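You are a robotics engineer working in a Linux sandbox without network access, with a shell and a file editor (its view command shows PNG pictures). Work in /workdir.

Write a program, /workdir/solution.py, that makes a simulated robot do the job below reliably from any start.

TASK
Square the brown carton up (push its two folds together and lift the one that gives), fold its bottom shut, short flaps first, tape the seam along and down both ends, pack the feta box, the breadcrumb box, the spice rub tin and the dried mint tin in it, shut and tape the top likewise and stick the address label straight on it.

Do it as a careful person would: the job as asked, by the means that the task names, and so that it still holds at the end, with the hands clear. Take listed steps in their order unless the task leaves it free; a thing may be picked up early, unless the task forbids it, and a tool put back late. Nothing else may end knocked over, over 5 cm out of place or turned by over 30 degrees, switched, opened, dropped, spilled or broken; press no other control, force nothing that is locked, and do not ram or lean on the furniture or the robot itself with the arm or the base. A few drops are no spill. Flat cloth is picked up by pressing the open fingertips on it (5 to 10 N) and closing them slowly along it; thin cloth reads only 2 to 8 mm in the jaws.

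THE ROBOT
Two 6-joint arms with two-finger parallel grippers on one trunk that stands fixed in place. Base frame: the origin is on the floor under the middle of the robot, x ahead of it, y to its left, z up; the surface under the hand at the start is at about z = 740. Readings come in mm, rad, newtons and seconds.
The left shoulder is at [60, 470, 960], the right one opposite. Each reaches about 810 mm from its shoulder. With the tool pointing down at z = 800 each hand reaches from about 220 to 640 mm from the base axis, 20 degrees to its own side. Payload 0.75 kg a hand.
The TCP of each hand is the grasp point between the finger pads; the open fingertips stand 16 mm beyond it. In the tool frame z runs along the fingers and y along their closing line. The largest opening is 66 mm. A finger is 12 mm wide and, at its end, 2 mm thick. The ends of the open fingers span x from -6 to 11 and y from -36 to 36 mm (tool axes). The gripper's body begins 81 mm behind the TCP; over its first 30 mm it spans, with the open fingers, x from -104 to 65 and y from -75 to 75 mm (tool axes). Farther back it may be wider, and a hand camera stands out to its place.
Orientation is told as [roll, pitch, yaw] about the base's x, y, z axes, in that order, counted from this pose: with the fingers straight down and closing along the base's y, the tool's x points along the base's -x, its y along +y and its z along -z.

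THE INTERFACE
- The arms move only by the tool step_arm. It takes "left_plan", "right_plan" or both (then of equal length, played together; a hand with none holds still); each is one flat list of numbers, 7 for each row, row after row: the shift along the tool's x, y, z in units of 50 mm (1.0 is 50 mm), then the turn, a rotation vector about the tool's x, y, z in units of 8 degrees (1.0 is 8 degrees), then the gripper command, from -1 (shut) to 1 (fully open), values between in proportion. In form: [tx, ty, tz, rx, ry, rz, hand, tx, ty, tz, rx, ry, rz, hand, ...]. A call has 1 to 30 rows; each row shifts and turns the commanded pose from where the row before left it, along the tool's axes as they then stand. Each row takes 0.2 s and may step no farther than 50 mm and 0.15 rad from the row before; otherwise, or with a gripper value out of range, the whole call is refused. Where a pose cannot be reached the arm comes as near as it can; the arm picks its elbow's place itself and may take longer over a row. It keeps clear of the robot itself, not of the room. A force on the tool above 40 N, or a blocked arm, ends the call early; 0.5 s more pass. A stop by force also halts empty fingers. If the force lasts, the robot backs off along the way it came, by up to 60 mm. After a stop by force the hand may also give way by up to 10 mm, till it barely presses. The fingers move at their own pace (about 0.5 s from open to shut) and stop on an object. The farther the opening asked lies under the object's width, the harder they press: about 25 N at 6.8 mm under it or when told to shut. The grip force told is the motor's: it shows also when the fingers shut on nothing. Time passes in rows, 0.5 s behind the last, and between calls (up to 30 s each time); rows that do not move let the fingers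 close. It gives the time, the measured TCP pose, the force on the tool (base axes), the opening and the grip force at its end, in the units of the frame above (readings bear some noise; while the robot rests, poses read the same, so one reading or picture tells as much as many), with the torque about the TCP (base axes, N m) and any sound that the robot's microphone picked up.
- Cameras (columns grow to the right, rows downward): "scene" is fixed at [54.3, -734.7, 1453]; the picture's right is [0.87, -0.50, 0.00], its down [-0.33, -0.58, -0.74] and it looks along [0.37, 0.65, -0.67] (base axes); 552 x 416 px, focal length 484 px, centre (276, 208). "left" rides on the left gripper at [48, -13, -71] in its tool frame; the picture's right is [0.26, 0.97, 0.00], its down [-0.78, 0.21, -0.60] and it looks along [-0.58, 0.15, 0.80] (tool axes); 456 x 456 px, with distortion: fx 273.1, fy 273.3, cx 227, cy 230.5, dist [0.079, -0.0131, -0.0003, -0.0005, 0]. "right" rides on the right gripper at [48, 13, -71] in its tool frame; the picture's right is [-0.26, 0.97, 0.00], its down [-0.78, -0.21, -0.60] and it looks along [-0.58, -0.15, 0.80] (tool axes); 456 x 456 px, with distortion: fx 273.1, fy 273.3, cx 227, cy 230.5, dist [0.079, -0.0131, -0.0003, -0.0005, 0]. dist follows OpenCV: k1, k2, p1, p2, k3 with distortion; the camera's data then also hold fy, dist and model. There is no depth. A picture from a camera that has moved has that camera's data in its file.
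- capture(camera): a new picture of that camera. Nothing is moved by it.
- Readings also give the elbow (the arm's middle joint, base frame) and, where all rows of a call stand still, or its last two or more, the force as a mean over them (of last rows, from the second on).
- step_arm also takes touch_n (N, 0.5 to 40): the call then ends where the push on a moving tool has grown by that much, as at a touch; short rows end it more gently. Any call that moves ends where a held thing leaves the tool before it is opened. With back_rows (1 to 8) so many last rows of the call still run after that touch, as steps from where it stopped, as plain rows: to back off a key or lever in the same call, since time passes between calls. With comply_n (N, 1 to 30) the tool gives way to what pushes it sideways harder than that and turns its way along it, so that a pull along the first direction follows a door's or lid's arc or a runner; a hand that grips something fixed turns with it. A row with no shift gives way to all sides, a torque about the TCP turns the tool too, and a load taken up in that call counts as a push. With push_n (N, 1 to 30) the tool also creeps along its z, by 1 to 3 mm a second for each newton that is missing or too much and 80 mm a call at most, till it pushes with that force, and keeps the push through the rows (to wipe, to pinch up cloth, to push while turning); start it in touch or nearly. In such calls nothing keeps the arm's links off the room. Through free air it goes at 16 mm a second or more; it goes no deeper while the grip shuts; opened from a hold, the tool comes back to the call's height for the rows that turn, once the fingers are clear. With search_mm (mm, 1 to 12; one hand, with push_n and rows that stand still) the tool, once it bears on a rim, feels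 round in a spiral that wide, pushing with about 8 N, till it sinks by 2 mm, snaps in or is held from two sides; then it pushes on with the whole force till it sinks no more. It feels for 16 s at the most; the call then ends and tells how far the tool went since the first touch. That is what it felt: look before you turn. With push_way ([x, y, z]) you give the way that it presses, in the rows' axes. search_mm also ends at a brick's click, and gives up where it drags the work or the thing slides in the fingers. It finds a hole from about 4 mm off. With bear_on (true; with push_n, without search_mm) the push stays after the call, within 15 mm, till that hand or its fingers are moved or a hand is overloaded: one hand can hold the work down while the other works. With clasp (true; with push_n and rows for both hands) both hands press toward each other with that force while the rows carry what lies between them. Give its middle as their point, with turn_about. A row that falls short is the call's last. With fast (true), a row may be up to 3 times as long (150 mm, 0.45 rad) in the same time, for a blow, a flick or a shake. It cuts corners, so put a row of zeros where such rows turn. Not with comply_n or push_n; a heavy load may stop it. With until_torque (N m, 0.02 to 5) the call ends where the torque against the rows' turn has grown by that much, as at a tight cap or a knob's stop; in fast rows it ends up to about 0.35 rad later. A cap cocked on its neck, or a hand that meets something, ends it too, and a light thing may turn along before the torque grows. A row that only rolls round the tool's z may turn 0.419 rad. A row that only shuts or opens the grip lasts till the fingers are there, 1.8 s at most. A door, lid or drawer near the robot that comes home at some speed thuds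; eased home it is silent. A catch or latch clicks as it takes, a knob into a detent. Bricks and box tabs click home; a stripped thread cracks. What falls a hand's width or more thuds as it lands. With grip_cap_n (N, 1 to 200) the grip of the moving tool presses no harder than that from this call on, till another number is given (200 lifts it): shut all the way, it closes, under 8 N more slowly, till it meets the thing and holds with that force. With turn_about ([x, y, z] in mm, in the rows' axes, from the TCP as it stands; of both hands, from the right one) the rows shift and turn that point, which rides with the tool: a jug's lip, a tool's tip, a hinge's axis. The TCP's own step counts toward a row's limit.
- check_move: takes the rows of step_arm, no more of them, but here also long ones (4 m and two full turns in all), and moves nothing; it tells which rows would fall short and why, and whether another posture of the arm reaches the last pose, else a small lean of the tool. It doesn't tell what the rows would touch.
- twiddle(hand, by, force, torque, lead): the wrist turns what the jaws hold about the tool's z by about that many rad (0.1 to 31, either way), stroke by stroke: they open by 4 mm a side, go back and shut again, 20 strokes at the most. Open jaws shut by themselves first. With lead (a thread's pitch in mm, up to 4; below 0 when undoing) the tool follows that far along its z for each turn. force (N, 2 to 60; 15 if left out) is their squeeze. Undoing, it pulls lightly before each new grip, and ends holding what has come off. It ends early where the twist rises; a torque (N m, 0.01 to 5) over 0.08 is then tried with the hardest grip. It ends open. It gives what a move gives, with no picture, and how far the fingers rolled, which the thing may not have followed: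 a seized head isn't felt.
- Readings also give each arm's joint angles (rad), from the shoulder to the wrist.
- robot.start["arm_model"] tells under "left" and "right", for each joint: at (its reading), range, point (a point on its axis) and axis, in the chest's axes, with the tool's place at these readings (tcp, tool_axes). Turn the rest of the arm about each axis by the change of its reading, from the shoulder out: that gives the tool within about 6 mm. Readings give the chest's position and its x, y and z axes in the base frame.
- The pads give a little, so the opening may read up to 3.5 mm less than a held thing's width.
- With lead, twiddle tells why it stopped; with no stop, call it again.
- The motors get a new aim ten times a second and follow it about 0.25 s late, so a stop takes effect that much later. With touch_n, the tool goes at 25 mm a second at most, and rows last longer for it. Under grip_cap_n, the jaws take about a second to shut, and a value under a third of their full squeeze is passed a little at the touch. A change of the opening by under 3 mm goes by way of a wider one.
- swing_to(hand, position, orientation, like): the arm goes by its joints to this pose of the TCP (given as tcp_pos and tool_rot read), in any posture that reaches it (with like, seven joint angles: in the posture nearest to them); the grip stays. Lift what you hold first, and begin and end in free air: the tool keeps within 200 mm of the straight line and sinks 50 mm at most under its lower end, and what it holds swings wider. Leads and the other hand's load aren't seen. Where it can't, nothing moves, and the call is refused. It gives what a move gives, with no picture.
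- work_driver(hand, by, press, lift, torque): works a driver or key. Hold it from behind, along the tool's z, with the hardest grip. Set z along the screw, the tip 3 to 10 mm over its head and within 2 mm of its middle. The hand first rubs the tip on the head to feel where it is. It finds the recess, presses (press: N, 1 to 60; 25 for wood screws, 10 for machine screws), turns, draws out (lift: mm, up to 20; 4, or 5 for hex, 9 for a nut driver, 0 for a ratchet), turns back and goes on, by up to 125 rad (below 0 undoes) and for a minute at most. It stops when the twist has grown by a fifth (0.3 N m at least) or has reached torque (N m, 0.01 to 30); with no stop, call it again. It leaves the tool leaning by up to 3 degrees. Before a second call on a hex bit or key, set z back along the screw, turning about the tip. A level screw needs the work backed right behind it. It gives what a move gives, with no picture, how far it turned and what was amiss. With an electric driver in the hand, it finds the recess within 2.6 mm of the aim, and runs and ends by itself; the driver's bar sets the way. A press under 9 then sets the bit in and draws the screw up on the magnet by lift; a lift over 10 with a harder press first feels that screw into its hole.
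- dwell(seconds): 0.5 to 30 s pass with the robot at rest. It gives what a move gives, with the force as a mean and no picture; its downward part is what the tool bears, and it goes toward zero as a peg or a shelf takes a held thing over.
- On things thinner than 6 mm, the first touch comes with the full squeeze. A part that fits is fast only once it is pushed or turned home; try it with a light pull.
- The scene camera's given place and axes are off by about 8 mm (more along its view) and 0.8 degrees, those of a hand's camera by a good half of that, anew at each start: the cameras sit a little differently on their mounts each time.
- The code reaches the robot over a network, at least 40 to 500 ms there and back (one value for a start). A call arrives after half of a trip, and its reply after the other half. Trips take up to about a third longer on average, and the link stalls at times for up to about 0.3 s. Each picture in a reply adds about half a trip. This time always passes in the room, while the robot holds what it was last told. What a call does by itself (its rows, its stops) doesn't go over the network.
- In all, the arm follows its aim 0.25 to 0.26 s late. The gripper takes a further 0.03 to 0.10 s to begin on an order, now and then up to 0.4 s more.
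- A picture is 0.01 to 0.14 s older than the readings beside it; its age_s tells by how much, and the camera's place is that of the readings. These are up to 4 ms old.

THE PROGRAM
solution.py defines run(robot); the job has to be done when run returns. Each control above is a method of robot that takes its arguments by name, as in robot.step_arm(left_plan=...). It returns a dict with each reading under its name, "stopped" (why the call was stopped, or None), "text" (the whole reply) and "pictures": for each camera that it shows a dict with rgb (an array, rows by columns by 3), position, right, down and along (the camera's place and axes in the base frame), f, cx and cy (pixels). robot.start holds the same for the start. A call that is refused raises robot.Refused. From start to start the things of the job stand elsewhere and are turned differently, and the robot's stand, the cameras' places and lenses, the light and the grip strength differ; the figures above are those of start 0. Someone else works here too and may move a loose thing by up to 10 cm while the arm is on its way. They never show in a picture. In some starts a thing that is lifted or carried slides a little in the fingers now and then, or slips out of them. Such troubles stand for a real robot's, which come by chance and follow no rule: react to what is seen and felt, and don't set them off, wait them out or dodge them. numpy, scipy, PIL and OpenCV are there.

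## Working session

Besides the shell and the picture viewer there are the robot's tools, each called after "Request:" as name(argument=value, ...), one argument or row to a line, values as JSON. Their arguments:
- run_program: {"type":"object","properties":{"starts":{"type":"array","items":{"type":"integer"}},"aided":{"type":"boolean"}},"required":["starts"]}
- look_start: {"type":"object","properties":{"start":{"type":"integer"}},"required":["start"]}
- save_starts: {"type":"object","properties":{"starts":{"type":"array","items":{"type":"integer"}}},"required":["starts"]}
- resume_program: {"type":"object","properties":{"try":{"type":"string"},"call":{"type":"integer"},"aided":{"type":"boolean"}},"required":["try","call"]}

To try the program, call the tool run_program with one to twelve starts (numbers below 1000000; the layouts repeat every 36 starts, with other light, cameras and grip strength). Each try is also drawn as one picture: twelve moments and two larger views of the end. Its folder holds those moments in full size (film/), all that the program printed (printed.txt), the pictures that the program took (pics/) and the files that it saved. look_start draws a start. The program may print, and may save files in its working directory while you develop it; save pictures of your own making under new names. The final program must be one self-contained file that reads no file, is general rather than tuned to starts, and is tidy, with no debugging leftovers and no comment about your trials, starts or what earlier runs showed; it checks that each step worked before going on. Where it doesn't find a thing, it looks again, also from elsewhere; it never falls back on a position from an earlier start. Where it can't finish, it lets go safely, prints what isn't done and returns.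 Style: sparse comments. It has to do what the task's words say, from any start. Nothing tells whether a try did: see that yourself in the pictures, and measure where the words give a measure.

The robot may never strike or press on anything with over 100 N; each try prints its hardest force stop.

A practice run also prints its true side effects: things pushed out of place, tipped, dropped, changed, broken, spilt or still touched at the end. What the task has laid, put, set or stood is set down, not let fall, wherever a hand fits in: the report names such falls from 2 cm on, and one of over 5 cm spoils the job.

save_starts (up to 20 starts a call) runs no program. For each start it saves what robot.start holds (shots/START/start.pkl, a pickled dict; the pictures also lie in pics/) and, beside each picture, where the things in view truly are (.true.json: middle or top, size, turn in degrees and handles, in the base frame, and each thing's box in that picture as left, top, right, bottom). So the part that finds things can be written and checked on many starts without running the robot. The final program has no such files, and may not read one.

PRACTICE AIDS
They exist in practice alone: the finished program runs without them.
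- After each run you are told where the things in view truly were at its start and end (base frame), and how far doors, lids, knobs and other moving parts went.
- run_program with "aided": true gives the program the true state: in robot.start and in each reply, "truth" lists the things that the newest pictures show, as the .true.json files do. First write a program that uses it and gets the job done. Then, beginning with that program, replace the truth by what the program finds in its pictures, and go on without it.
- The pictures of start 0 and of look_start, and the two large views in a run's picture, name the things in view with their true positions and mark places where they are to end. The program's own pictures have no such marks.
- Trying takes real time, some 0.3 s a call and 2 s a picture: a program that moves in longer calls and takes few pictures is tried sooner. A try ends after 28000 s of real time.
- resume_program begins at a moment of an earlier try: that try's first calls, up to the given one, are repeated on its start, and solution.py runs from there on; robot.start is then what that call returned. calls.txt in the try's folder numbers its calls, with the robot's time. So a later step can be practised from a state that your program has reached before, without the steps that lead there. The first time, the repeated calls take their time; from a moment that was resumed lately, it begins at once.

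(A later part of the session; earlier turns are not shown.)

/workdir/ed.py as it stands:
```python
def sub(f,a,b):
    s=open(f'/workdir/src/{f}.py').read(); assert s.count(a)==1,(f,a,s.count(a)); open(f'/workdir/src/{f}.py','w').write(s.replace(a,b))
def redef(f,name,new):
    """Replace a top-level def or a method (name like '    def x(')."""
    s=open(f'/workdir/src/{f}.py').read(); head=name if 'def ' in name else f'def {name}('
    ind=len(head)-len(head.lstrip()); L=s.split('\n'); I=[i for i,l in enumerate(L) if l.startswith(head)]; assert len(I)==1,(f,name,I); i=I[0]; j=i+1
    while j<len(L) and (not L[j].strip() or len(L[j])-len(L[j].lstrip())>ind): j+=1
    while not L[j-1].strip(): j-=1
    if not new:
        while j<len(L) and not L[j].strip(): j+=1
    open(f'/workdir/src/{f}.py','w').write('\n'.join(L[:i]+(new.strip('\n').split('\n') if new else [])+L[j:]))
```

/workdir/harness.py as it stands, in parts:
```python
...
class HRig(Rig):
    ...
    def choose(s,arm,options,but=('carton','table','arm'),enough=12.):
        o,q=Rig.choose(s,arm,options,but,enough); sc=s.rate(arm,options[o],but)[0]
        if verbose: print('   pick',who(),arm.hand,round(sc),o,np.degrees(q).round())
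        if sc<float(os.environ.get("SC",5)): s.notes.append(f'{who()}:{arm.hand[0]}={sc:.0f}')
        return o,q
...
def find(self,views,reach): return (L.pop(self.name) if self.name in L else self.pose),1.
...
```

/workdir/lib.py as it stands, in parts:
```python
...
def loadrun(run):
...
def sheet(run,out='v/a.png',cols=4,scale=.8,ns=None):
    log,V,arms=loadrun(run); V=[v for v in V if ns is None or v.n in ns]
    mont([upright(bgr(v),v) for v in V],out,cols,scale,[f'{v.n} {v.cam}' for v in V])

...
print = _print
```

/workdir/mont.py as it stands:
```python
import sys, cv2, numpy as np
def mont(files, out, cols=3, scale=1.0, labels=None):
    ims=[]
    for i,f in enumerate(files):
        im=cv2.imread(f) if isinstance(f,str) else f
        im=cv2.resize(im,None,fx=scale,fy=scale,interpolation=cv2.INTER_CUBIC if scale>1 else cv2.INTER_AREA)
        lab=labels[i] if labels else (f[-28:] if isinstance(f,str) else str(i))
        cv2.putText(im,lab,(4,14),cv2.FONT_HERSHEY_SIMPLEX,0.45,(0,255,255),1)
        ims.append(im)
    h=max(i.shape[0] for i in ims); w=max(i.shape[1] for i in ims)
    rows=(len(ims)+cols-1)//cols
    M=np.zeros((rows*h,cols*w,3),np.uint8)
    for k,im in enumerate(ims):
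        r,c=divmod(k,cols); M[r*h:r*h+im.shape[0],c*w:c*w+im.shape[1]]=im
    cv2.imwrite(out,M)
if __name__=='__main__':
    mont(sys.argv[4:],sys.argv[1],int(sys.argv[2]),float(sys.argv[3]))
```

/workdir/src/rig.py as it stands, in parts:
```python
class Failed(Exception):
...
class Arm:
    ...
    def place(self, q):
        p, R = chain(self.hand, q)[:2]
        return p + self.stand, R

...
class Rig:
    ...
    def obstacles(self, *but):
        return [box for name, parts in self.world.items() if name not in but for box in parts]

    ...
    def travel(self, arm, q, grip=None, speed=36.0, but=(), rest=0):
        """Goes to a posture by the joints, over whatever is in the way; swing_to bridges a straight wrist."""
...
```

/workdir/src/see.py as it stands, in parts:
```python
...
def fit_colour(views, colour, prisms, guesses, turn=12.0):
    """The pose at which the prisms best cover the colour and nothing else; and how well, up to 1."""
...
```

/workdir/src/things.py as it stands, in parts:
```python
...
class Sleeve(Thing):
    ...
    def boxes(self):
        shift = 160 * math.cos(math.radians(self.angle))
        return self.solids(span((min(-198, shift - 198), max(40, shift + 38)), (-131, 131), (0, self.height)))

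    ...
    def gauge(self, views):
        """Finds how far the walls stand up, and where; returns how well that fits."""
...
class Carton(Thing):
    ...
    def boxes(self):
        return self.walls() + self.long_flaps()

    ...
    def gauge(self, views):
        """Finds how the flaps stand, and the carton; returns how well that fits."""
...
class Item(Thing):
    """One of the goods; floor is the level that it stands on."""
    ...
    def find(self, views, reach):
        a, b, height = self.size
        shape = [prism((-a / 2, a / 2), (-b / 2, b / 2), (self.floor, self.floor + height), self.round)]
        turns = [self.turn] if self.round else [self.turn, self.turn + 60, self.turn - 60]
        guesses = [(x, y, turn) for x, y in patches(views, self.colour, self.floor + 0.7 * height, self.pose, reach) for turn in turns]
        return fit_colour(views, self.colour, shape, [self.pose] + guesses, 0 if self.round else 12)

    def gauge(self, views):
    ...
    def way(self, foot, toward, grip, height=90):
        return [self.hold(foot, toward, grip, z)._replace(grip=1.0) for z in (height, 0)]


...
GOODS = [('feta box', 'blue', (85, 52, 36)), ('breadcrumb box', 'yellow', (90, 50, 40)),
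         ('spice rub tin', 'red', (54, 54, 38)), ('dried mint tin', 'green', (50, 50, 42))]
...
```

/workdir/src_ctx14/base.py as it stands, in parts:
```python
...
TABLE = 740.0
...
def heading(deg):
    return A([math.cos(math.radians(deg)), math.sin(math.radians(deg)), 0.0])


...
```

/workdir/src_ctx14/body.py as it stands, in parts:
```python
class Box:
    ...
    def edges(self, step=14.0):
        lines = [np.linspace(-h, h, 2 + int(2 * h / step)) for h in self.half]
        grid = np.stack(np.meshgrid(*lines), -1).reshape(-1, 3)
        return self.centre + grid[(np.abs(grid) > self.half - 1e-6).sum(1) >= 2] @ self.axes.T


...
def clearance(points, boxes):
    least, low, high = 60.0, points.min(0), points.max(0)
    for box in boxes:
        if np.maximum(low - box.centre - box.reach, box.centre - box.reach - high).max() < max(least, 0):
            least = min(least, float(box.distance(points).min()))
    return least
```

```bash
cd /workdir && cat > t_v.py <<'E'
from lib import *
sheet(sys.argv[1],ns=list(range(int(sys.argv[2]),int(sys.argv[3])+1)),cols=int(sys.argv[4]) if len(sys.argv)>4 else 4,scale=float(sys.argv[5]) if len(sys.argv)>5 else .8)
E
python3 t_v.py 073_start190 270 298; cat > t_g.py <<'E'
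from lib import *
log,V,arms=loadrun('073_start190')
S=[v for v in V if 280<v.n<=298 and v.cam!='scene']
print([(v.n,v.cam) for v in S])
for k in range(2,len(S)+1):
    it=Item(*GOODS[0]); it.place((409,-48,2)); sc=it.gauge(S[:k]); print(k,round(sc,2),it.pose,it.floor,it.size, [round(float(it.find([v],20)[1]),2) for v in S[:k]])
E
python3 t_g.py
```

```text
[(285, 'left'), (286, 'right'), (288, 'right'), (290, 'right'), (292, 'right'), (294, 'right'), (296, 'right'), (298, 'left')]
2 0.5 [409. -48.   2.] 748.0 [85. 52. 36.] [0.66, 0.4]
3 0.23 [409. -48.   2.] 748.0 [85. 52. 36.] [0.66, 0.4, -0.28]
4 0.37 [409. -48.   2.] 748.0 [85. 52. 36.] [0.66, 0.4, -0.28, 0.74]
5 0.36 [409. -48.   2.] 748.0 [85. 52. 36.] [0.66, 0.4, -0.28, 0.74, 0.0]
6 0.27 [409. -48.   2.] 748.0 [85. 52. 36.] [0.66, 0.4, -0.28, 0.74, 0.0, 0.0]
7 0.27 [409. -48.   2.] 748.0 [85. 52. 36.] [0.66, 0.4, -0.28, 0.74, 0.0, 0.0, 0.0]
8 0.34 [409. -48.   2.] 748.0 [85. 52. 36.] [0.66, 0.4, -0.28, 0.74, 0.0, 0.0, 0.0, 0.74]
```

View /workdir/v/a.png

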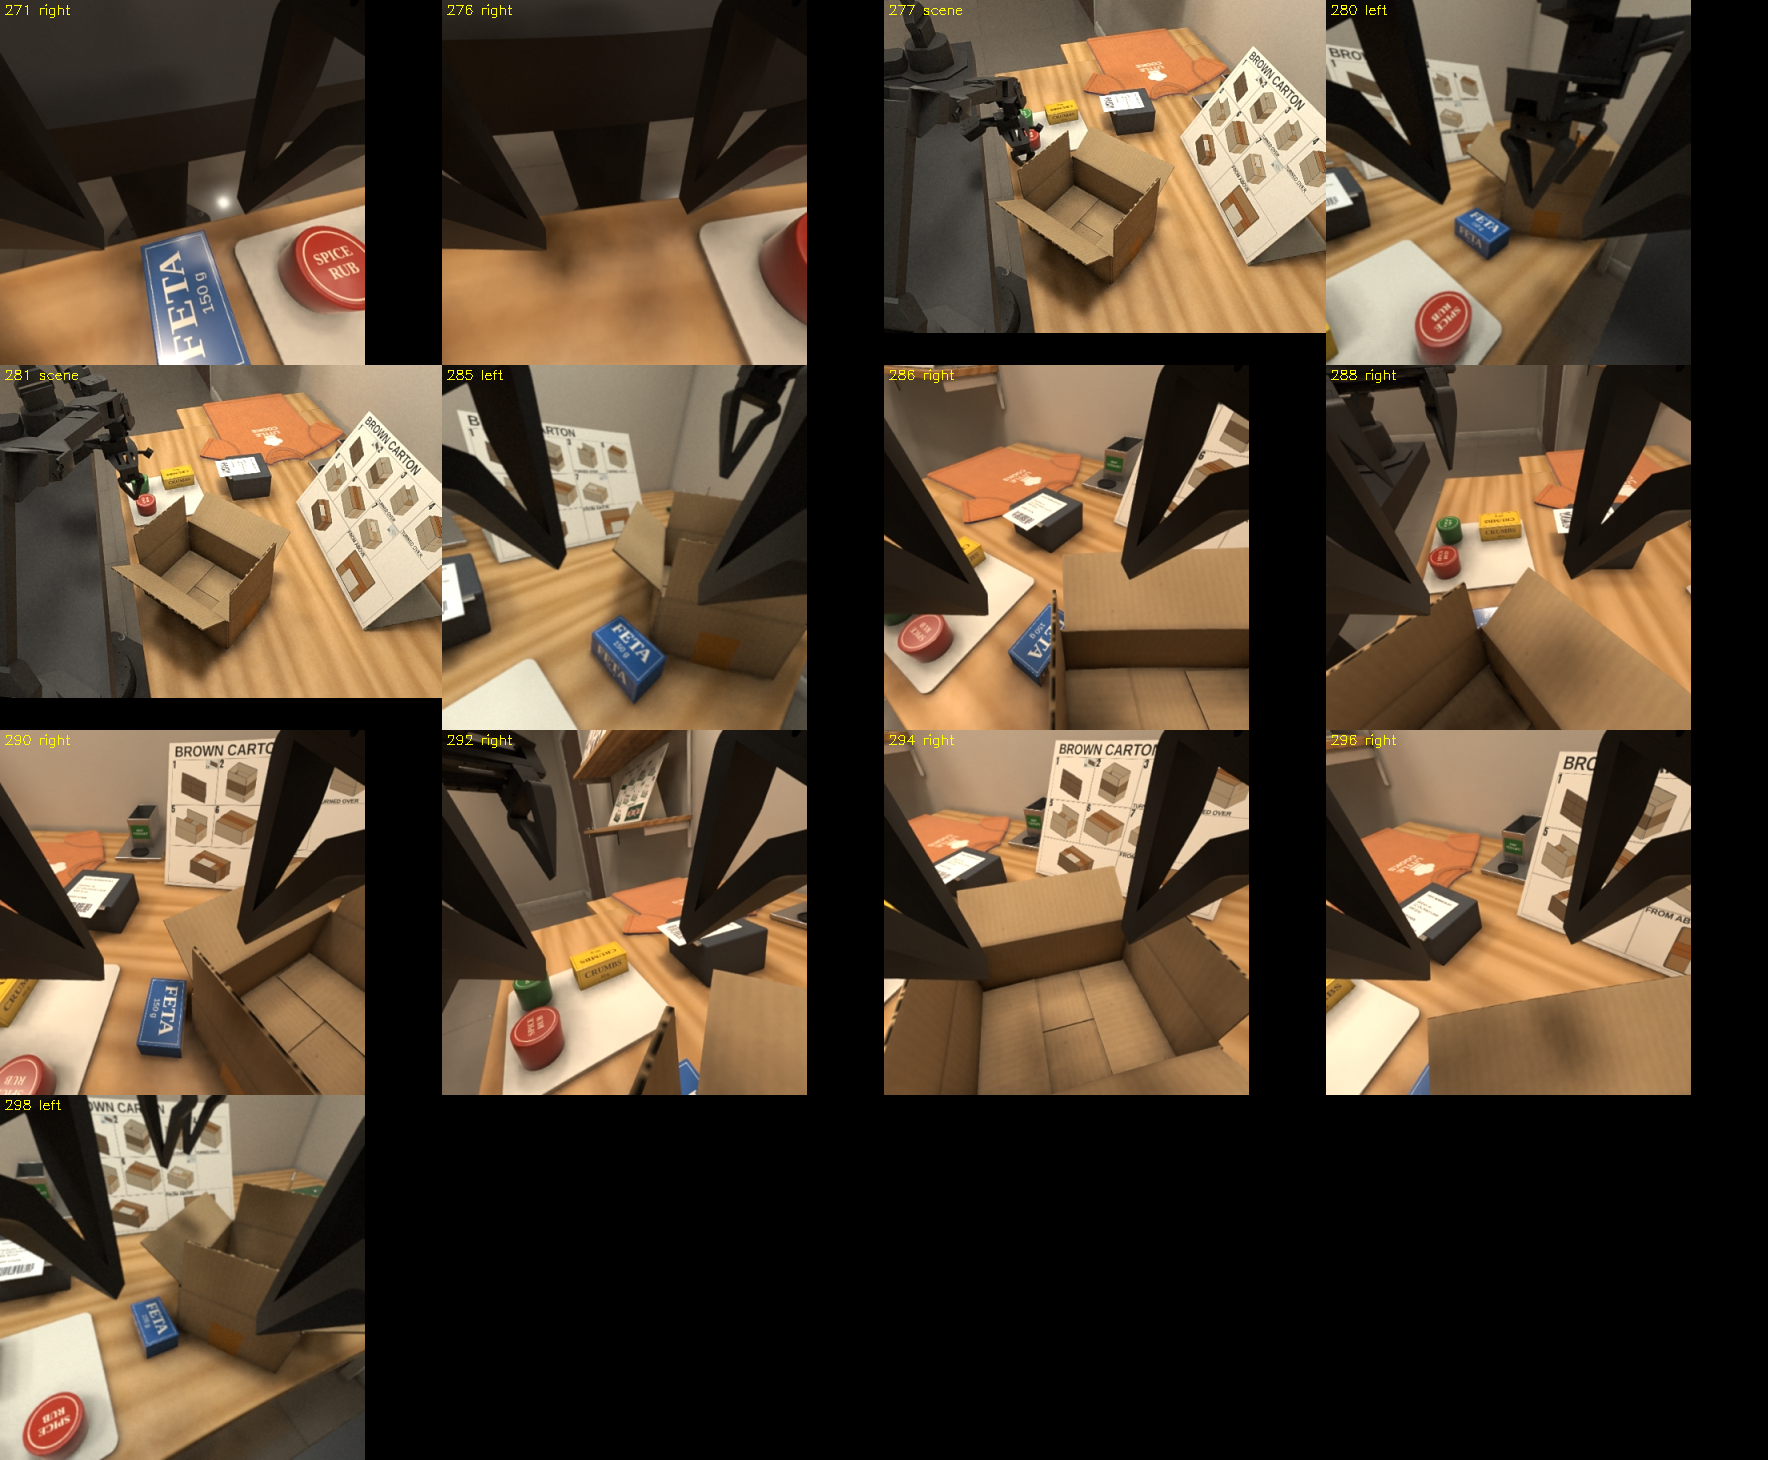

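```bash
cd /workdir && cat > e1.py <<'E'
from ed import *
sub('things',"""        return fit_colour(views, self.colour, shape, [self.pose] + guesses, 0 if self.round else 12)
""","""
        def fit(views):
            return fit_colour(views, self.colour, shape, [self.pose] + guesses, 0 if self.round else 12)

        pose, score = fit(views)
        if score > self.sure + 0.1 or len(views) < 3:
            return pose, score
        return fit(sorted(views, key=lambda view: -fit([view])[1])[:2])  # the carton may hide it in the others
""")
E
python3 e1.py; time python3 t_g.py; cat x_room.py; cat hall.sh; cat harness.py 2>/dev/null | head -120; ls *.py | tr '\n' ' '
```

```text
[(285, 'left'), (286, 'right'), (288, 'right'), (290, 'right'), (292, 'right'), (294, 'right'), (296, 'right'), (298, 'left')]
2 0.5 [409. -48.   2.] 748.0 [85. 52. 36.] [0.66, 0.4]
3 0.5 [409. -48.   2.] 748.0 [85. 52. 36.] [0.66, 0.4, -0.28]
4 0.69 [395.99 -33.16  -4.  ] 748.0 [85. 52. 36.] [0.66, 0.41, 0.37, 0.77]
5 0.7 [395.   -34.46  -1.  ] 748.0 [85. 52. 36.] [0.67, 0.4, -0.28, 0.75, 0.0]
6 0.7 [395.   -34.46  -1.  ] 748.0 [85. 52. 36.] [0.67, 0.4, -0.28, 0.75, 0.0, 0.0]
7 0.7 [395.   -34.46  -1.  ] 748.0 [85. 52. 36.] [0.67, 0.4, -0.28, 0.75, 0.0, 0.0, 0.39]
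8 0.76 [394.74 -31.16  -0.25] 748.0 [85. 52. 36.] [0.67, 0.41, -0.28, 0.77, 0.0, 0.0, 0.54, 0.76]
_pa=pack_all; _sl=shove; dice=np.random.default_rng(int(sys.argv[3])+int(os.environ.get('SEED',0)))
def shove(rig,item,start,shift,f): _sl(rig,item,start,shift,f); item.place(item.pose+shift); rig.notes.append(f'slide {item.name[:4]}{shift[:2].round()}')
def pack_all(rig,box,goods):
    it=goods[dice.integers(4)] if dice.random()<.3 else goods[dice.integers(2)]; p=it.pose.copy(); best=None
    for _ in range(400):
        d=heading(dice.uniform(0,360))*dice.uniform(25,100); it.place(p+d+[0,0,dice.uniform(-10,10)*(dice.random()<.3)]); P=it.boxes()[0].edges()
        c=clearance(P,rig.obstacles(it.name,'board'))
        if 2<c<12 and floor_at(rig,it.centre)==BOARD and P[:,0].min()>240: break
    else: it.place(p); d*=0
    rig.world[it.name]=it.boxes(); rig.notes.append(f'moved {it.name[:4]}{d[:2].round()} c={c:.0f}'); _pa(rig,box,goods)
#!/bin/bash
cd /workdir; export OMP_NUM_THREADS=1 OPENBLAS_NUM_THREADS=1; a=$1; b=$2; shift 2; S=${@:-$(seq 0 35)}
echo $S | tr ' ' '\n' | xargs -P2 -n2 python3 harness.py $a $b | sort -n
"""Kinematic run over layouts: harness.py FIRST LAST layouts... [-v]"""
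exec(open('/workdir/lib.py').read())
import io, warnings, contextlib as cl; warnings.simplefilter("ignore")
LAY=pickle.load(open('/workdir/lay0.pkl','rb')); verbose='-v' in sys.argv
start=pickle.load(open('/workdir/shots/0/start.pkl','rb'))
def stack():
    f=sys._getframe(1); S={}
    while f: S.setdefault(f.f_code.co_name,f); f=f.f_back
    return S
class Fake:
    Refused=type('Refused',(Exception,),{}); start=start; rows=0; held={}
    def reply(s):
        o=dict(start); o['stopped']=None; S=stack(); o['heard']='snap' if 'draw_tape' in S and rig.right.push@rig.right.push==0 else 'rip'; o['time_s']=s.rows*.2
        for h,a in rig.arms.items():
            q=a.goal-a.offset+A([0,.03,0,0,0,0])*(h=='right' and 'roll' in S and 'draw_tape' in S and 'x' in S['draw_tape'].f_locals); o[h+'_joint angles']=np.insert(q,2,0).tolist(); p,R=chain(h,q)[:2]
            if 'fingers' in S and S['fingers'].f_locals['arm'] is a: s.held[h]=21 if 'take_gun' in S else S['pick_up'].f_locals['item'].size[1]-1 if 'pick_up' in S else 0
            if a.grip>-.99: s.held[h]=0
            o[h+'_tcp_pos']=p.tolist(); o[h+'_tool_rot']=Rot.from_matrix(R@DOWN).as_euler('xyz').tolist(); o[h+'_opening']=max(33*(a.grip+1),s.held.get(h,0))
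        return o
    def step_arm(s,**k): s.rows+=max(len(v)//7 for n,v in k.items() if n.endswith('plan'))+4; return s.reply()
    def swing_to(s,**k): s.rows+=6; return s.reply()
    def dwell(s,seconds): s.rows+=5*seconds; return s.reply()
SKIP=('play','go','both','settle','travel','fingers','point_camera','lookouts','choose','<listcomp>','withdraw','stack','who','check','inspect','locate','__exit__')
def who(): return [n for n in stack() if n not in SKIP][0]
class HRig(Rig):
    def look(s,arm): s.robot.rows+=3; s.pics+=1; return 1
    def choose(s,arm,options,but=('carton','table','arm'),enough=12.):
        o,q=Rig.choose(s,arm,options,but,enough); sc=s.rate(arm,options[o],but)[0]
        if verbose: print('   pick',who(),arm.hand,round(sc),o,np.degrees(q).round())
        if sc<float(os.environ.get("SC",5)): s.notes.append(f'{who()}:{arm.hand[0]}={sc:.0f}')
        return o,q
    def play(s,plans,rest=0):
        n=max(map(len,plans.values())); worst={}; w=who(); S=stack()
        skip={'carton'}|{f.f_locals[k].name for f in S.values() for k in ('item','gun','label') if f.f_code.co_name in ('pick_up','set_down','take_gun','reach_gun','lay_gun_down','take_label') and k in f.f_locals}|{'flaps'}
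        for i in sorted({*range(0,n,3),n-1}):
            B={}
            for a in s.arms.values():
                q,g=plans[a][min(i,len(plans[a])-1)][:2] if a in plans else (a.goal,a.grip); B[a.hand]=arm_shape(a,q,g)
                if a not in plans: continue
                P=B[a.hand][1][:-len(a.held)] if 0 else B[a.hand][1]
                D={k:clearance(P,b) for k,b in s.world.items() if k not in skip and not (a.load and w in ('set_down','pick_up'))}; D['lim']=a.ease(q)+2*('travel' in S)*9; D['deck']=clearance(arm_shape(a,q,1.)[1],[DECK])
                for k,d in D.items(): worst[a.hand[0]+':'+k[:6]]=min(worst.get(a.hand[0]+':'+k[:6],1e3),round(d))
            worst['hands']=min(worst.get('hands',1e3),round(clearance(B['left'][1],B['right'][0])))
        for k,d in worst.items():
            if d<(1 if 'lim' in k else 4): s.bad[w+':'+k]=min(s.bad.get(w+':'+k,99),d)
        return Rig.play(s,plans,rest)
def calibrate(rig):
    rig.swing_to(rig.left,PARKED); rig.swing_to(rig.right,np.radians(SURVEY['right'][-1])); rig.robot.rows+=200; return []
def find(self,views,reach): return (L.pop(self.name) if self.name in L else self.pose),1.
for C in (Sleeve,Carton,Item,Gun,Label): C.find=find
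Sleeve.gauge=Carton.gauge=Item.gauge=lambda s,v:1.
table_edge=lambda v: float(os.environ.get("EDGE",0)) or (284. if s in (13,17,30) else 232.)
Item.shows_in=lambda *a:True; gun_error=lambda *a:(0,0); shows_tape=lambda *a:True
def leaflet_boxes(views):
    p=L.get('leaflet',(L['foot'],-280,0)); return [span((0,10),(-215,215),(0,330)).moved(A([*p[:2],TABLE]),rot(EZ,p[2])@rot(EY,36))]
_drag,_os=drag,open_sleeve
def drag(rig,sleeve,goal,ways): rig.notes.append(f'drag{len(ways)}{(goal.pose-sleeve.pose).round().astype(int)}'); _drag(rig,sleeve,goal,ways)
def open_sleeve(rig,sleeve,plan,offset): rig.notes.append(f'{plan[0][:2]}/{plan[1]}>{plan[2].at(-198,0,0)[:2].round().astype(int)}{plan[3][:2]}'.replace(', ',',')); _os(rig,sleeve,plan,offset)
_lg=lay_gun_down
def lay_gun_down(rig,gun,pose): _lg(rig,gun,pose)
if os.environ.get('X'): exec(open('/workdir/'+os.environ['X']).read())
args=[int(a) for a in sys.argv[1:] if a!='-v']
for s in args[2:]:
    L=dict(LAY[s]); robot=Fake(); rig=HRig(robot); rig.notes=[]; rig.bad={}; rig.pics=0; job=Job(rig); t0=time.time(); out=io.StringIO()
    try:
        with cl.redirect_stdout(sys.stdout if verbose else out):
            for k,(name,step) in enumerate(job.steps()):
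                if k<args[1]: step()
                if k<args[0]: rig.notes,rig.bad=[],{}
            if args[1]>9: job.clear_hands()
        res='ok'
    except Failed as e: res=f'FAILED {e}'
    except Exception: res="EXC "+repr(sys.exc_info()[1])+str(traceback.extract_tb(sys.exc_info()[2])[-1])
    print(s,res,f't={robot.rows*.2:.0f} p={rig.pics} cpu={time.time()-t0:.0f}',*rig.notes,*[f'{k}={d}' for k,d in rig.bad.items()],*set(out.getvalue().splitlines()),flush=True)
ba.py calib0.py calib1.py calib2.py calib3.py chk004.py chk2.py chk_col.py chk_edges.py chkcal.py d1.py d2.py d3.py d4.py d5.py dbg_lay.py dry.py e1.py ed.py exp1.py exp10.py exp11.py exp12.py exp13.py exp14.py exp15.py exp16.py exp17.py exp18.py exp19.py exp2.py exp20.py exp21.py exp22.py exp23.py exp24.py exp25.py exp26.py exp27.py exp3.py exp4.py exp5.py exp6.py exp7.py exp8.py exp9.py feas.py feas2.py gunm.py harness.py hdr.py hull.py lay.py lg.py lib.py mkck.py mklay.py mont.py overlay.py pickviews.py plans.py plot.py probe_src.py servo1.py servo2.py servo3.py servo4.py sol_061.py solution.py t_cal.py t_close.py t_conf.py t_cross.py t_deck.py t_edge.py t_flap.py t_flap2.py t_flap3.py t_g.py t_gun.py t_in.py t_m2.py t_mask.py t_mem.py t_moves.py t_p1.py t_p2.py t_probe.py t_q.py t_spot.py t_sq.py t_stack.py t_surv.py t_survey.py t_touch.py t_v.py tp.py tp2.py tp3.py tp4.py x_centre.py x_noise.py x_room.py x_spots.py x_tear.py 
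real	0m23.571s
user	0m23.565s
sys	0m0.119s
```

```bash
cd /workdir && cat > x_relay.py <<'E'
_pu=pick_up; _sl=shove; dice=np.random.default_rng(int(sys.argv[3])+1000*int(os.environ.get('SEED',0))); _pa=pack_all; todo=[]
def shove(rig,item,start,shift,f): _sl(rig,item,start,shift,f); item.place(item.pose+shift); rig.notes.append(f'slide {item.name[:4]}{shift[:2].round()}')
def pack_all(rig,box,goods): todo[:]=[goods[dice.integers(4)] if dice.random()<.3 else goods[0]]; _pa(rig,box,goods)
def pick_up(rig,arm,it,toward,grip):
    if arm is rig.right and it in todo:
        todo.clear(); p=it.pose.copy()
        rig.travel(arm, rig.choose(arm, {0: it.way(it.foot, toward, grip)}, (it.name, 'table'))[1], 1.0)
        for _ in range(400):
            d=heading(dice.uniform(0,360))*dice.uniform(55,100); it.place(p+d); it.floor=TABLE; P=it.boxes()[0].edges()
            c=clearance(P,rig.obstacles(it.name))
            if 3<c and P[:,0].min()>rig.edge: break
        else: it.place(p); d*=0
        rig.world[it.name]=it.boxes(); rig.notes.append(f'moved {it.name[:4]}{p.round()}->{it.pose[:2].round()} c={c:.0f}'); raise Failed('moved')
    _pu(rig,arm,it,toward,grip)
E
time X=x_relay.py ./hall.sh 6 7 2>&1 | cut -c1-260
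```

```text
0 FAILED the feta box is out of reach t=709 p=62 cpu=21 moved feta[275. -60. 135.]->[366. -67.] c=3 Trouble: moved
1 ok t=745 p=55 cpu=33 moved brea[300.  15.  45.]->[313. -73.] c=13 shove:r=-1 slide brea[ 0. 45.] pick_up:r=4 shove:r:breadc=0 Trouble: moved
2 ok t=700 p=51 cpu=8 moved feta[296.  18.  80.]->[296.  18.] c=0 set_down:r=2 Trouble: moved
3 ok t=777 p=59 cpu=12 moved feta[300.  15.  45.]->[321. -42.] c=32 slide feta[-18.  18.] set_down:r=4 shove:r:feta b=-1 Trouble: moved
4 ok t=770 p=57 cpu=21 moved feta[300.  15.  45.]->[357. -12.] c=33 slide feta[-18.  18.] shove:r:feta b=-1 Trouble: moved
5 ok t=783 p=57 cpu=40 moved feta[300.  15.  45.]->[375. -15.] c=19 shove:r=-1 slide feta[ 0. 25.] shove:r:feta b=0 Trouble: moved
6 ok t=757 p=55 cpu=17 moved feta[300.  15.  45.]->[333. -30.] c=34 slide feta[-18.  18.] shove:r:feta b=-1 Trouble: moved
7 ok t=740 p=53 cpu=6 moved feta[300.  15.  45.]->[361.  34.] c=60 set_down:r=2 Trouble: moved
8 ok t=731 p=53 cpu=8 moved feta[300.  15.   0.]->[369.   9.] c=10 set_down:r=2 set_down:r=2 Trouble: moved
9 ok t=703 p=51 cpu=8 moved feta[325.  15.  45.]->[325.  15.] c=0 set_down:r=4 set_down:r=4 Trouble: moved
10 ok t=787 p=57 cpu=34 moved feta[300.   0.   0.]->[389. -25.] c=20 set_down:r=-1 shove:r=-1 slide feta[-18.  18.] shove:r:feta b=0 Trouble: moved
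11 ok t=715 p=53 cpu=10 moved feta[325.  15.  45.]->[325.  15.] c=0 set_down:r=4 pick_up:r=4 set_down:r=4 Trouble: moved
12 ok t=750 p=55 cpu=8 set_down:r=2 moved drie[300.  15.  60.]->[323.  74.] c=41 Trouble: moved
13 ok t=784 p=55 cpu=32 moved feta[364.  15.   0.]->[399. -28.] c=17 shove:r=-1 slide feta[ 0. 45.] shove:r:feta b=-1 Trouble: moved
14 ok t=735 p=53 cpu=8 moved feta[300. -15.   0.]->[361.  -3.] c=9 set_down:r=-1 Trouble: moved
15 ok t=765 p=55 cpu=11 moved feta[325.  15.  45.]->[325.  15.] c=0 set_down:r=4 Trouble: moved
16 ok t=720 p=53 cpu=16 moved feta[308.  27. -88.]->[308.  27.] c=0 set_down:r=2 Trouble: moved
17 ok t=791 p=57 cpu=8 moved spic[364.  15. 105.]->[355. -44.] c=7 set_down:r=-1 Trouble: moved
18 ok t=752 p=55 cpu=23 moved feta[300. -30. 180.]->[396. -26.] c=8 set_down:r=-1 shove:r=-1 slide feta[-45.   0.] shove:r:feta b=0 Trouble: moved
19 ok t=756 p=55 cpu=14 moved brea[300. -15.   0.]->[292. -75.] c=7 shove:r=0 slide brea[ 0. 25.] shove:r:breadc=0 Trouble: moved
20 ok t=736 p=53 cpu=5 moved brea[300.  15.  45.]->[357.  69.] c=30 set_down:r=2 Trouble: moved
21 ok t=768 p=55 cpu=6 moved feta[300.  15.  90.]->[386.   8.] c=14 set_down:r=2 Trouble: moved
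22 ok t=759 p=55 cpu=18 moved feta[300.  15.  45.]->[393.   8.] c=30 set_down:r=-1 slide feta[-18.  18.] shove:l:feta b=0 Trouble: moved
23 ok t=728 p=53 cpu=16 moved feta[300.  15.   0.]->[382. -16.] c=29 shove:r=-1 slide feta[ 0. 25.] shove:r:feta b=-1 Trouble: moved
24 ok t=737 p=53 cpu=5 moved feta[300.  15.   0.]->[281. -71.] c=17 set_down:r=2 Trouble: moved
25 ok t=744 p=55 cpu=17 moved brea[300.  15.  45.]->[351. -32.] c=21 set_down:r=2 shove:r=-1 slide brea[-18.  18.] pick_up:r=4 shove:r:breadc=0 Trouble: moved
26 ok t=795 p=57 cpu=26 moved feta[300. -30. 180.]->[383. -32.] c=12 shove:r=-1 slide feta[-18.  18.] shove:r:feta b=0 Trouble: moved
27 ok t=749 p=55 cpu=19 moved feta[300.  15.  45.]->[328. -32.] c=34 slide feta[-18.  18.] shove:r:feta b=-1 Trouble: moved
28 ok t=745 p=55 cpu=30 moved feta[300. -15.   0.]->[375. -39.] c=7 set_down:r=-1 shove:r=-0 slide feta[-18.  18.] shove:r:feta b=-1 Trouble: moved
29 ok t=713 p=53 cpu=9 moved feta[360.  60.  90.]->[262.  40.] c=11 set_down:r=2 set_down:r=2 Trouble: moved
30 ok t=804 p=57 cpu=15 set_down:r=-1 moved drie[364.  45.  60.]->[408. -40.] c=12 shove:r=-2 slide drie[13. 22.] shove:r:dried =-1 Trouble: moved
31 ok t=758 p=55 cpu=7 moved feta[300.  15.  45.]->[398.  14.] c=36 set_down:r=2 Trouble: moved
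32 ok t=735 p=53 cpu=6 set_down:r=2 moved drie[300.  15.  60.]->[383.  -3.] c=34 Trouble: moved
33 ok t=765 p=55 cpu=19 moved feta[300.  15.  45.]->[363. -23.] c=20 shove:r=-0 slide feta[-18.  18.] pick_up:r=4 shove:r:feta b=0 Trouble: moved
34 ok t=798 p=57 cpu=19 moved feta[275. -45. 180.]->[368. -40.] c=4 shove:r=-1 slide feta[-18.  18.] shove:r:feta b=0 Trouble: moved
35 ok t=697 p=51 cpu=9 moved feta[300.  15.  45.]->[300.  15.] c=0 set_down:r=2 Trouble: moved
real	4m55.616s
user	9m25.044s
sys	0m0.718s
```

```bash
cd /workdir; grep -n -B3 -A3 "refused" runs/073_start161/notes.txt | head -60; cat lg.py; sed -n 1,400p src/tape.py
```

```text
46-306 see breadcrumb box 1 0.87 [365.  14.   0.] mv=1 err=2,1,0.0
47-329 see feta box 1 0.98 [461. 257. 102.] mv=4 err=2,2,-0.6
48-332 see feta box 1 0.98 [461. 257. 103.] mv=1 err=2,2,-0.2
49:Trouble: the robot refused: it found no way there; nothing moved
50-337 back_off
51-344 see carton 2 0.38 [ 389. -214.  -54.] mv=1 err=2,2,0.5 [0.0, 0.0] [-51.0, -57.0] -52 -58 0 0
52-353 see feta box 1 0.98 [459. 259. 102.] mv=3 err=1,2,0.4
53-358 see feta box 1 0.98 [459. 258. 102.] mv=0 err=1,1,0.4
54:Trouble: the robot refused: it found no way there; nothing moved
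55-363 back_off
56-370 see carton 2 0.38 [ 389. -213.  -54.] mv=0 err=2,2,0.5 [0.0, 0.0] [-51.0, -57.0] -52 -58 0 0
57-379 see feta box 1 0.98 [456. 259. 102.] mv=4 err=2,2,0.0
58-381 see feta box 1 0.98 [455. 259. 102.] mv=0 err=1,2,0.0
59:Trouble: the robot refused: it found no way there; nothing moved
60-386 back_off
61-393 see carton 2 0.38 [ 389. -213.  -54.] mv=0 err=2,2,0.5 [0.0, 0.0] [-51.0, -57.0] -52 -58 0 0
62-402 see feta box 1 0.97 [453. 259. 102.] mv=3 err=2,2,-0.4
63-405 see feta box 1 0.97 [453. 259. 102.] mv=1 err=2,2,0.0
64:Trouble: the robot refused: it found no way there; nothing moved
65-410 back_off
66-417 see carton 2 0.38 [ 389. -214.  -54.] mv=0 err=2,2,0.3 [0.0, 0.0] [-51.0, -57.0] -52 -58 0 0
67-426 see feta box 1 0.98 [450. 258. 101.] mv=4 err=1,1,0.2
import sys; from lib import *
log,V,arms=loadrun(sys.argv[1]); lo,hi=int(sys.argv[2]),int(sys.argv[3])
for n,name,kw,o,A_,*who in log:
    if lo<=n<=hi and 'left_tcp_pos' in o:
        s=f"{n} {who[0][0][:9] if who and who[0] else name[:4]} {len(kw.get('left_plan',kw.get('right_plan',[])))//7} t={o['time_s']:.0f}"
        for h in SIDE:
            a=mkarm(A_[h]); p,R=a.pose; s+=f" | {(p+R@MID).round()} e{(p-a.target[0]).round()} F{a.force.round()} {a.opening:.0f}"
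        print(s.replace('. ',' ').replace('.]',']'),o.get('heard') or '')
ASIDE = (430, -730, -5)
# How far the roller goes down the near end and the far one; the top's strip stops short of the bottom's.
TAPE_ENDS = {'bottom': (-50, -46), 'top': (-45, -37)}


def hold_seam(rig, box):
    left = rig.left
    ways = {(k, h): [at(box.at(-58, 0, z), lean(k, heading(box.turn + h)), 1.0, tip=UNDER) for z in (85, LID)]
            for k in (54, 60) for h in (0, 8, -8, 16, -16, -25)}
    pick, q = rig.choose(left, ways)
    rig.travel(left, q, 1.0)
    rig.settle(left, tolerance=2.0)
    down = ways[pick][1]
    rig.go(left, down._replace(push=-EZ * 10), down._replace(push=-EZ * 22), speed=9)
    if left.miss[2] > 10:
        raise Failed('the flaps do not go flat')
    rig.world['carton'] = box.block(LID)


def reach_gun(rig, gun, height, grip=None):
    """Takes the right hand over the gun's place; returns by how much it has to be skewed to spare the wrist."""
    ways = {skew: [gun.skewed(skew).over(z) for z in (height, 0)] for skew in (0, 7, -7, 14, -14, 21, -21)}
    skew, q = rig.choose(rig.right, ways, (gun.name, 'table', 'carton'), enough=6)
    rig.travel(rig.right, q, grip, speed=24 if rig.right.load else 36)
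    return skew


def take_gun(rig, gun):
    right = rig.right
    gun.hold, gun.grip = GUN_HOLD, GUN_GRIP
    skew = reach_gun(rig, gun, 100, grip_for(48))
    confirm(rig, gun, right, 30)
    rig.go(right, gun.skewed(skew).over(55))
    rig.settle(right)
    confirm(rig, gun, right, 14)
    gun.home = gun.pose if gun.home is None else gun.home
    rig.go(right, gun.skewed(skew).over(0), speed=10)
    rig.settle(right)
    rig.fingers(right, 0)
    if not 17 < right.opening < 27:
        rig.fingers(right, 48)
        raise Failed('the tape gun is not in the hand')
    gun.place(gun.skewed(skew).pose)
    gun.load(right)
    del rig.world[gun.name]
    rig.go(right, gun.over(35), speed=10)


def lay_gun_down(rig, gun, pose):
    right = rig.right
    gun.place(pose)
    gun.place(gun.skewed(reach_gun(rig, gun, 35)).pose)
    rig.settle(right, tolerance=2.5)
    with contextlib.suppress(Stopped):
        rig.go(right, gun.over(0, 3), speed=6)
    right.unload()
    rig.world[gun.name] = gun.boxes()
    rig.play({right: right.wait(2)})
    rig.fingers(right, 44)
    rig.go(right, gun.over(45), speed=12)
    rig.go(right, gun.over(100))


def bring_gun(rig, gun, pose):
    """Sees to it that the gun lies at the pose, whether it is in the hand or elsewhere."""
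    for _ in range(5):
        with recovering(rig):
            if not rig.right.load:
                take_gun(rig, gun)
            lay_gun_down(rig, gun, pose)
        if not rig.right.load:
            locate(rig, gun, [rig.look(rig.right)], 300)
            if math.dist(gun.pose[:2], pose[:2]) < 30 and abs(wrap(gun.turn - pose[2])) < 25:
                return
    raise Failed('the tape gun does not lie where it should')


def tape_colour(view):
    hue, sat, val = cv2.split(cv2.cvtColor(view.rgb, cv2.COLOR_RGB2HSV).astype(np.float32))
    return np.clip((sat - 130) / 50, 0, 1) * (hue > 6) * (hue < 24) * (val > 25)


def gun_error(view, gun, pose):
    """How far the roller lies off along its axle, and the droop, from the tape's edges; None if unseen."""
    p, R = pose
    rows = A([(141, -59), (135, -58), (126, -56), (55, -39), (45, -42), (35, -43), (20, -41)], float)
    z = np.arange(-90.0, 91)
    points = np.dstack([np.repeat(rows[:, None], len(z), 1), np.tile(z, (len(rows), 1))])
    seen = view.sample(tape_colour(view), p + (points - gun.hold) @ gun.grip @ R.T)
    band = np.r_[[-1 / 20] * 10, [0] * 2, [1 / 45] * 45, [0] * 2, [-1 / 20] * 10]
    fits = [np.convolve(row, band, 'same') for row in seen]
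    shift, droop = np.meshgrid(np.arange(-55, 30, 0.5), np.arange(-8, 20, 0.25))
    score = np.mean([np.interp(shift + (141 - x) * np.sin(np.radians(droop)), z, fit) for x, fit in zip(rows[:, 0], fits)], 0)
    score -= 0.0004 * np.abs(shift + 175 * np.sin(np.radians(droop)))
    if score.max() < 0.55:
        return None
    best = score > score.max() - 0.03
    return shift[best].mean(), droop[best].mean()


def pin_aside(rig, box):
    left = rig.left
    rig.world['lane'] = [span((-330, 120), (-32, 32), (-100, 260)).moved(box.at(0, 0, 0), box.axes)]
    ways = {(k, h): [at(box.at(-62, 58, z), lean(k, heading(box.turn + h)), SHUT, tip=UNDER) for z in (LID + 25, LID)]
            for h in (-46, -38, -54, -30) for k in (56, 62)}
    pick, q = rig.choose(left, ways)
    del rig.world['lane']
    p, R = left.target
    rig.go(left, Stop(p + EZ * 10, R), Stop(p + EZ * 30, R), speed=10)
    rig.play({left: left.swing([q], 25, SHUT)})
    rig.settle(left, tolerance=2.0)
    rig.go(left, ways[pick][1]._replace(push=-EZ * 20), speed=8)


def aim_gun(rig, box, gun):
    right = rig.right
    way = [gun.on(box, 155, 45, 5), gun.on(box, 131, -50, 5), gun.on(box, 0, 12, 22), gun.on(box, -118, 12, 34), gun.on(box, -131, -48, 66)]
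    rig.travel(right, rig.choose(right, {0: way}, ('carton', 'table', 'arm', 'leaflet'))[1], speed=24)
    for x, z in ((155, 45), (155, 45), (130, 70), (100, 50)):
        rig.go(right, gun.on(box, x, z, 5), speed=12)
        rig.settle(right, tolerance=2.5)
        error = gun_error(rig.look(rig.left), gun, right.pose)
        if error:
            gun.correct(*error)
            gun.load(right)
            if abs(error[0]) < 8:
                return
    raise Failed('the roller of the tape gun is not in sight')


def start_tape(rig, box, gun):
    right, low = rig.right, TAPE_ENDS[box.side][0]
    rig.go(right, *gun.run(box, (155, 30, 5), (152, low, 5)), speed=14)
    for press in (8, 11, 13):
        rig.settle(right, tolerance=2.5)
        rig.heard.clear()
        rig.go(right, gun.on(box, 130.5, low, 5, press), speed=5, rest=2)
        rig.go(right, gun.on(box, 130.5, -10, 5, press, 4), speed=6)
        if 'rip' in rig.heard:
            return
        rig.go(right, *gun.run(box, (150, -10, 5), (150, low, 5)), speed=10)
    raise Failed('the tape does not take')


def cross_edge(rig, box, gun, width):
    """Where the roller catches on the edge, the gun turns in the fingers and pries them open."""
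    for rise in (17, 25):
        rig.go(rig.right, *gun.run(box, (127, rise - 13, 5, 7, 3), (123, rise, 5, 6, 2), (111, rise - 1, 6, 5, -1), (101, 12, 8, 4, -11)), speed=4)
        if rig.right.opening < width + 0.7:
            return
    raise Failed('the roller does not get over the edge')


def draw_tape(rig, box, gun, width):
    """Over the near edge, along the seam and down the far end; tells whether the strip is in one piece."""
    right, low = rig.right, TAPE_ENDS[box.side][1]

    def roll(*points, speed=9):
        rig.go(right, *gun.run(box, *points), speed=speed)
        if 'snap' in rig.heard or right.opening > width + 3:
            raise Failed('the tape does not run along the seam')

    rig.heard.clear()
    cross_edge(rig, box, gun, width)
    roll((35, 12, 12, 4, -11))
    pin_aside(rig, box)
    roll((-50, 12, 15, 4, -11), (-100, 12, 18, 3, -9))
    level = right.miss[2]
    for x in range(-113, -145, -5):
        roll((x, 12, 19, 3, -9), speed=5)
        if right.miss[2] < level - 6:
            break
    if right.miss[2] > level - 3.5:
        raise Failed('the roller does not find the far edge')
    rig.go(right, *gun.run(box, (-131, 3, 30, -1, -7), (-130.5, -2, 50, -5, -5), (-130.5, -4, 72, -7, -4),
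                           (-130.5, -18, 70, -10, -4), (-130.5, -28, 68, -12, -3)), speed=7, turn=4)
    whole = 'snap' not in rig.heard
    rig.go(right, gun.on(box, -130.5, low, 66, -12, -3), speed=7, rest=1)
    rig.go(right, *gun.run(box, (-131, low + 2, 60, -6), (-165, low, 52), (-170, 60, 52)), speed=10, turn=4, rest=2)
    for z in (90, 130):
        if rig.heard[-1:] != ['snap']:
            rig.go(right, gun.on(box, -170, z, 45), speed=10, rest=4)
    if 'snap' not in rig.heard:
        raise Failed('the tape is not cut')
    return whole


def tear_off(rig, box, gun):
    """Lifts the gun from wherever it got stuck, which cuts the tape."""
    p, R = rig.right.target
    x, _, z = (p + R @ rig.right.tip - box.at(0, 0, LID)) @ box.axes
    if abs(x) < 200 and z < 40:
        x, tilt = x + 25 * np.sign(x) * (z < 5 or x > 90), 20 if x > -110 or z > 5 else 55
        rig.go(rig.right, *gun.run(box, (x, z, tilt), (x, 45, tilt), (x, 135, np.interp(x, [-100, 30], [45, 25]))), speed=10, turn=4, rest=3)


def view_ends(rig, box):
    for arm, side in ((rig.left, -1), (rig.right, 1)):
        options = [(k, box.turn + 90 + 90 * side + h, 0) for k in (40, 48, 32, 56) for h in (0, -20, 20, -40, 40)]
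        point_camera(rig, arm, box.at(side * 119, 0, -20), 270, options)
        yield rig.look(arm)


def shows_tape(views, box):
    """Whether the middle is yellower than the card beside it, all along the seam and down both ends."""
    def share(path, views):
        points = A([[box.at(x, y, z) for y in (-10, 10, -42, 42)] for x, z in path])
        colours = A([view.sample(cv2.blur(view.rgb, (3, 3)).astype(float), points) + 5 for view in views])
        warmth = np.log(colours[..., 0] / colours[..., 2])
        return ((warmth[..., :2].min(-1) - warmth[..., 2:].max(-1)).max(0) > 0.22).mean()

    ends = [share([(side * 118.5, z) for z in range(-4, -36, -5)], [view]) for side, view in zip((-1, 1), views)]
    return min(share([(x, LID) for x in range(-105, 106, 10)], views), *ends) > 0.85


def lay_strip(rig, box, gun):
    hold_seam(rig, box)
    take_gun(rig, gun)
    aim_gun(rig, box, gun)
    width = rig.right.opening
    try:
        start_tape(rig, box, gun)
        return draw_tape(rig, box, gun, width)
    except Failed:
        if rig.right.opening > 12:
            tear_off(rig, box, gun)
        raise


def tape_seam(rig, box, gun):
    for _ in range(6):
        whole = False
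        centre_up(rig, box)
        with recovering(rig):
            whole = lay_strip(rig, box, gun)
            withdraw(rig, rig.left, EZ * 60 - box.e * 30)
            rig.travel(rig.left, PARKED, 1.0)
        if rig.right.load:
            bring_gun(rig, gun, gun.home if whole and box.side == 'top' else ASIDE)
        else:
            locate(rig, gun, reach=300)
        box.long = [90.0] * 2
        views = inspect(rig, box)[1]
        if whole and shows_tape([*view_ends(rig, box), *views], box):
            return
    raise Failed(f'the {box.side} seam is not taped')
```

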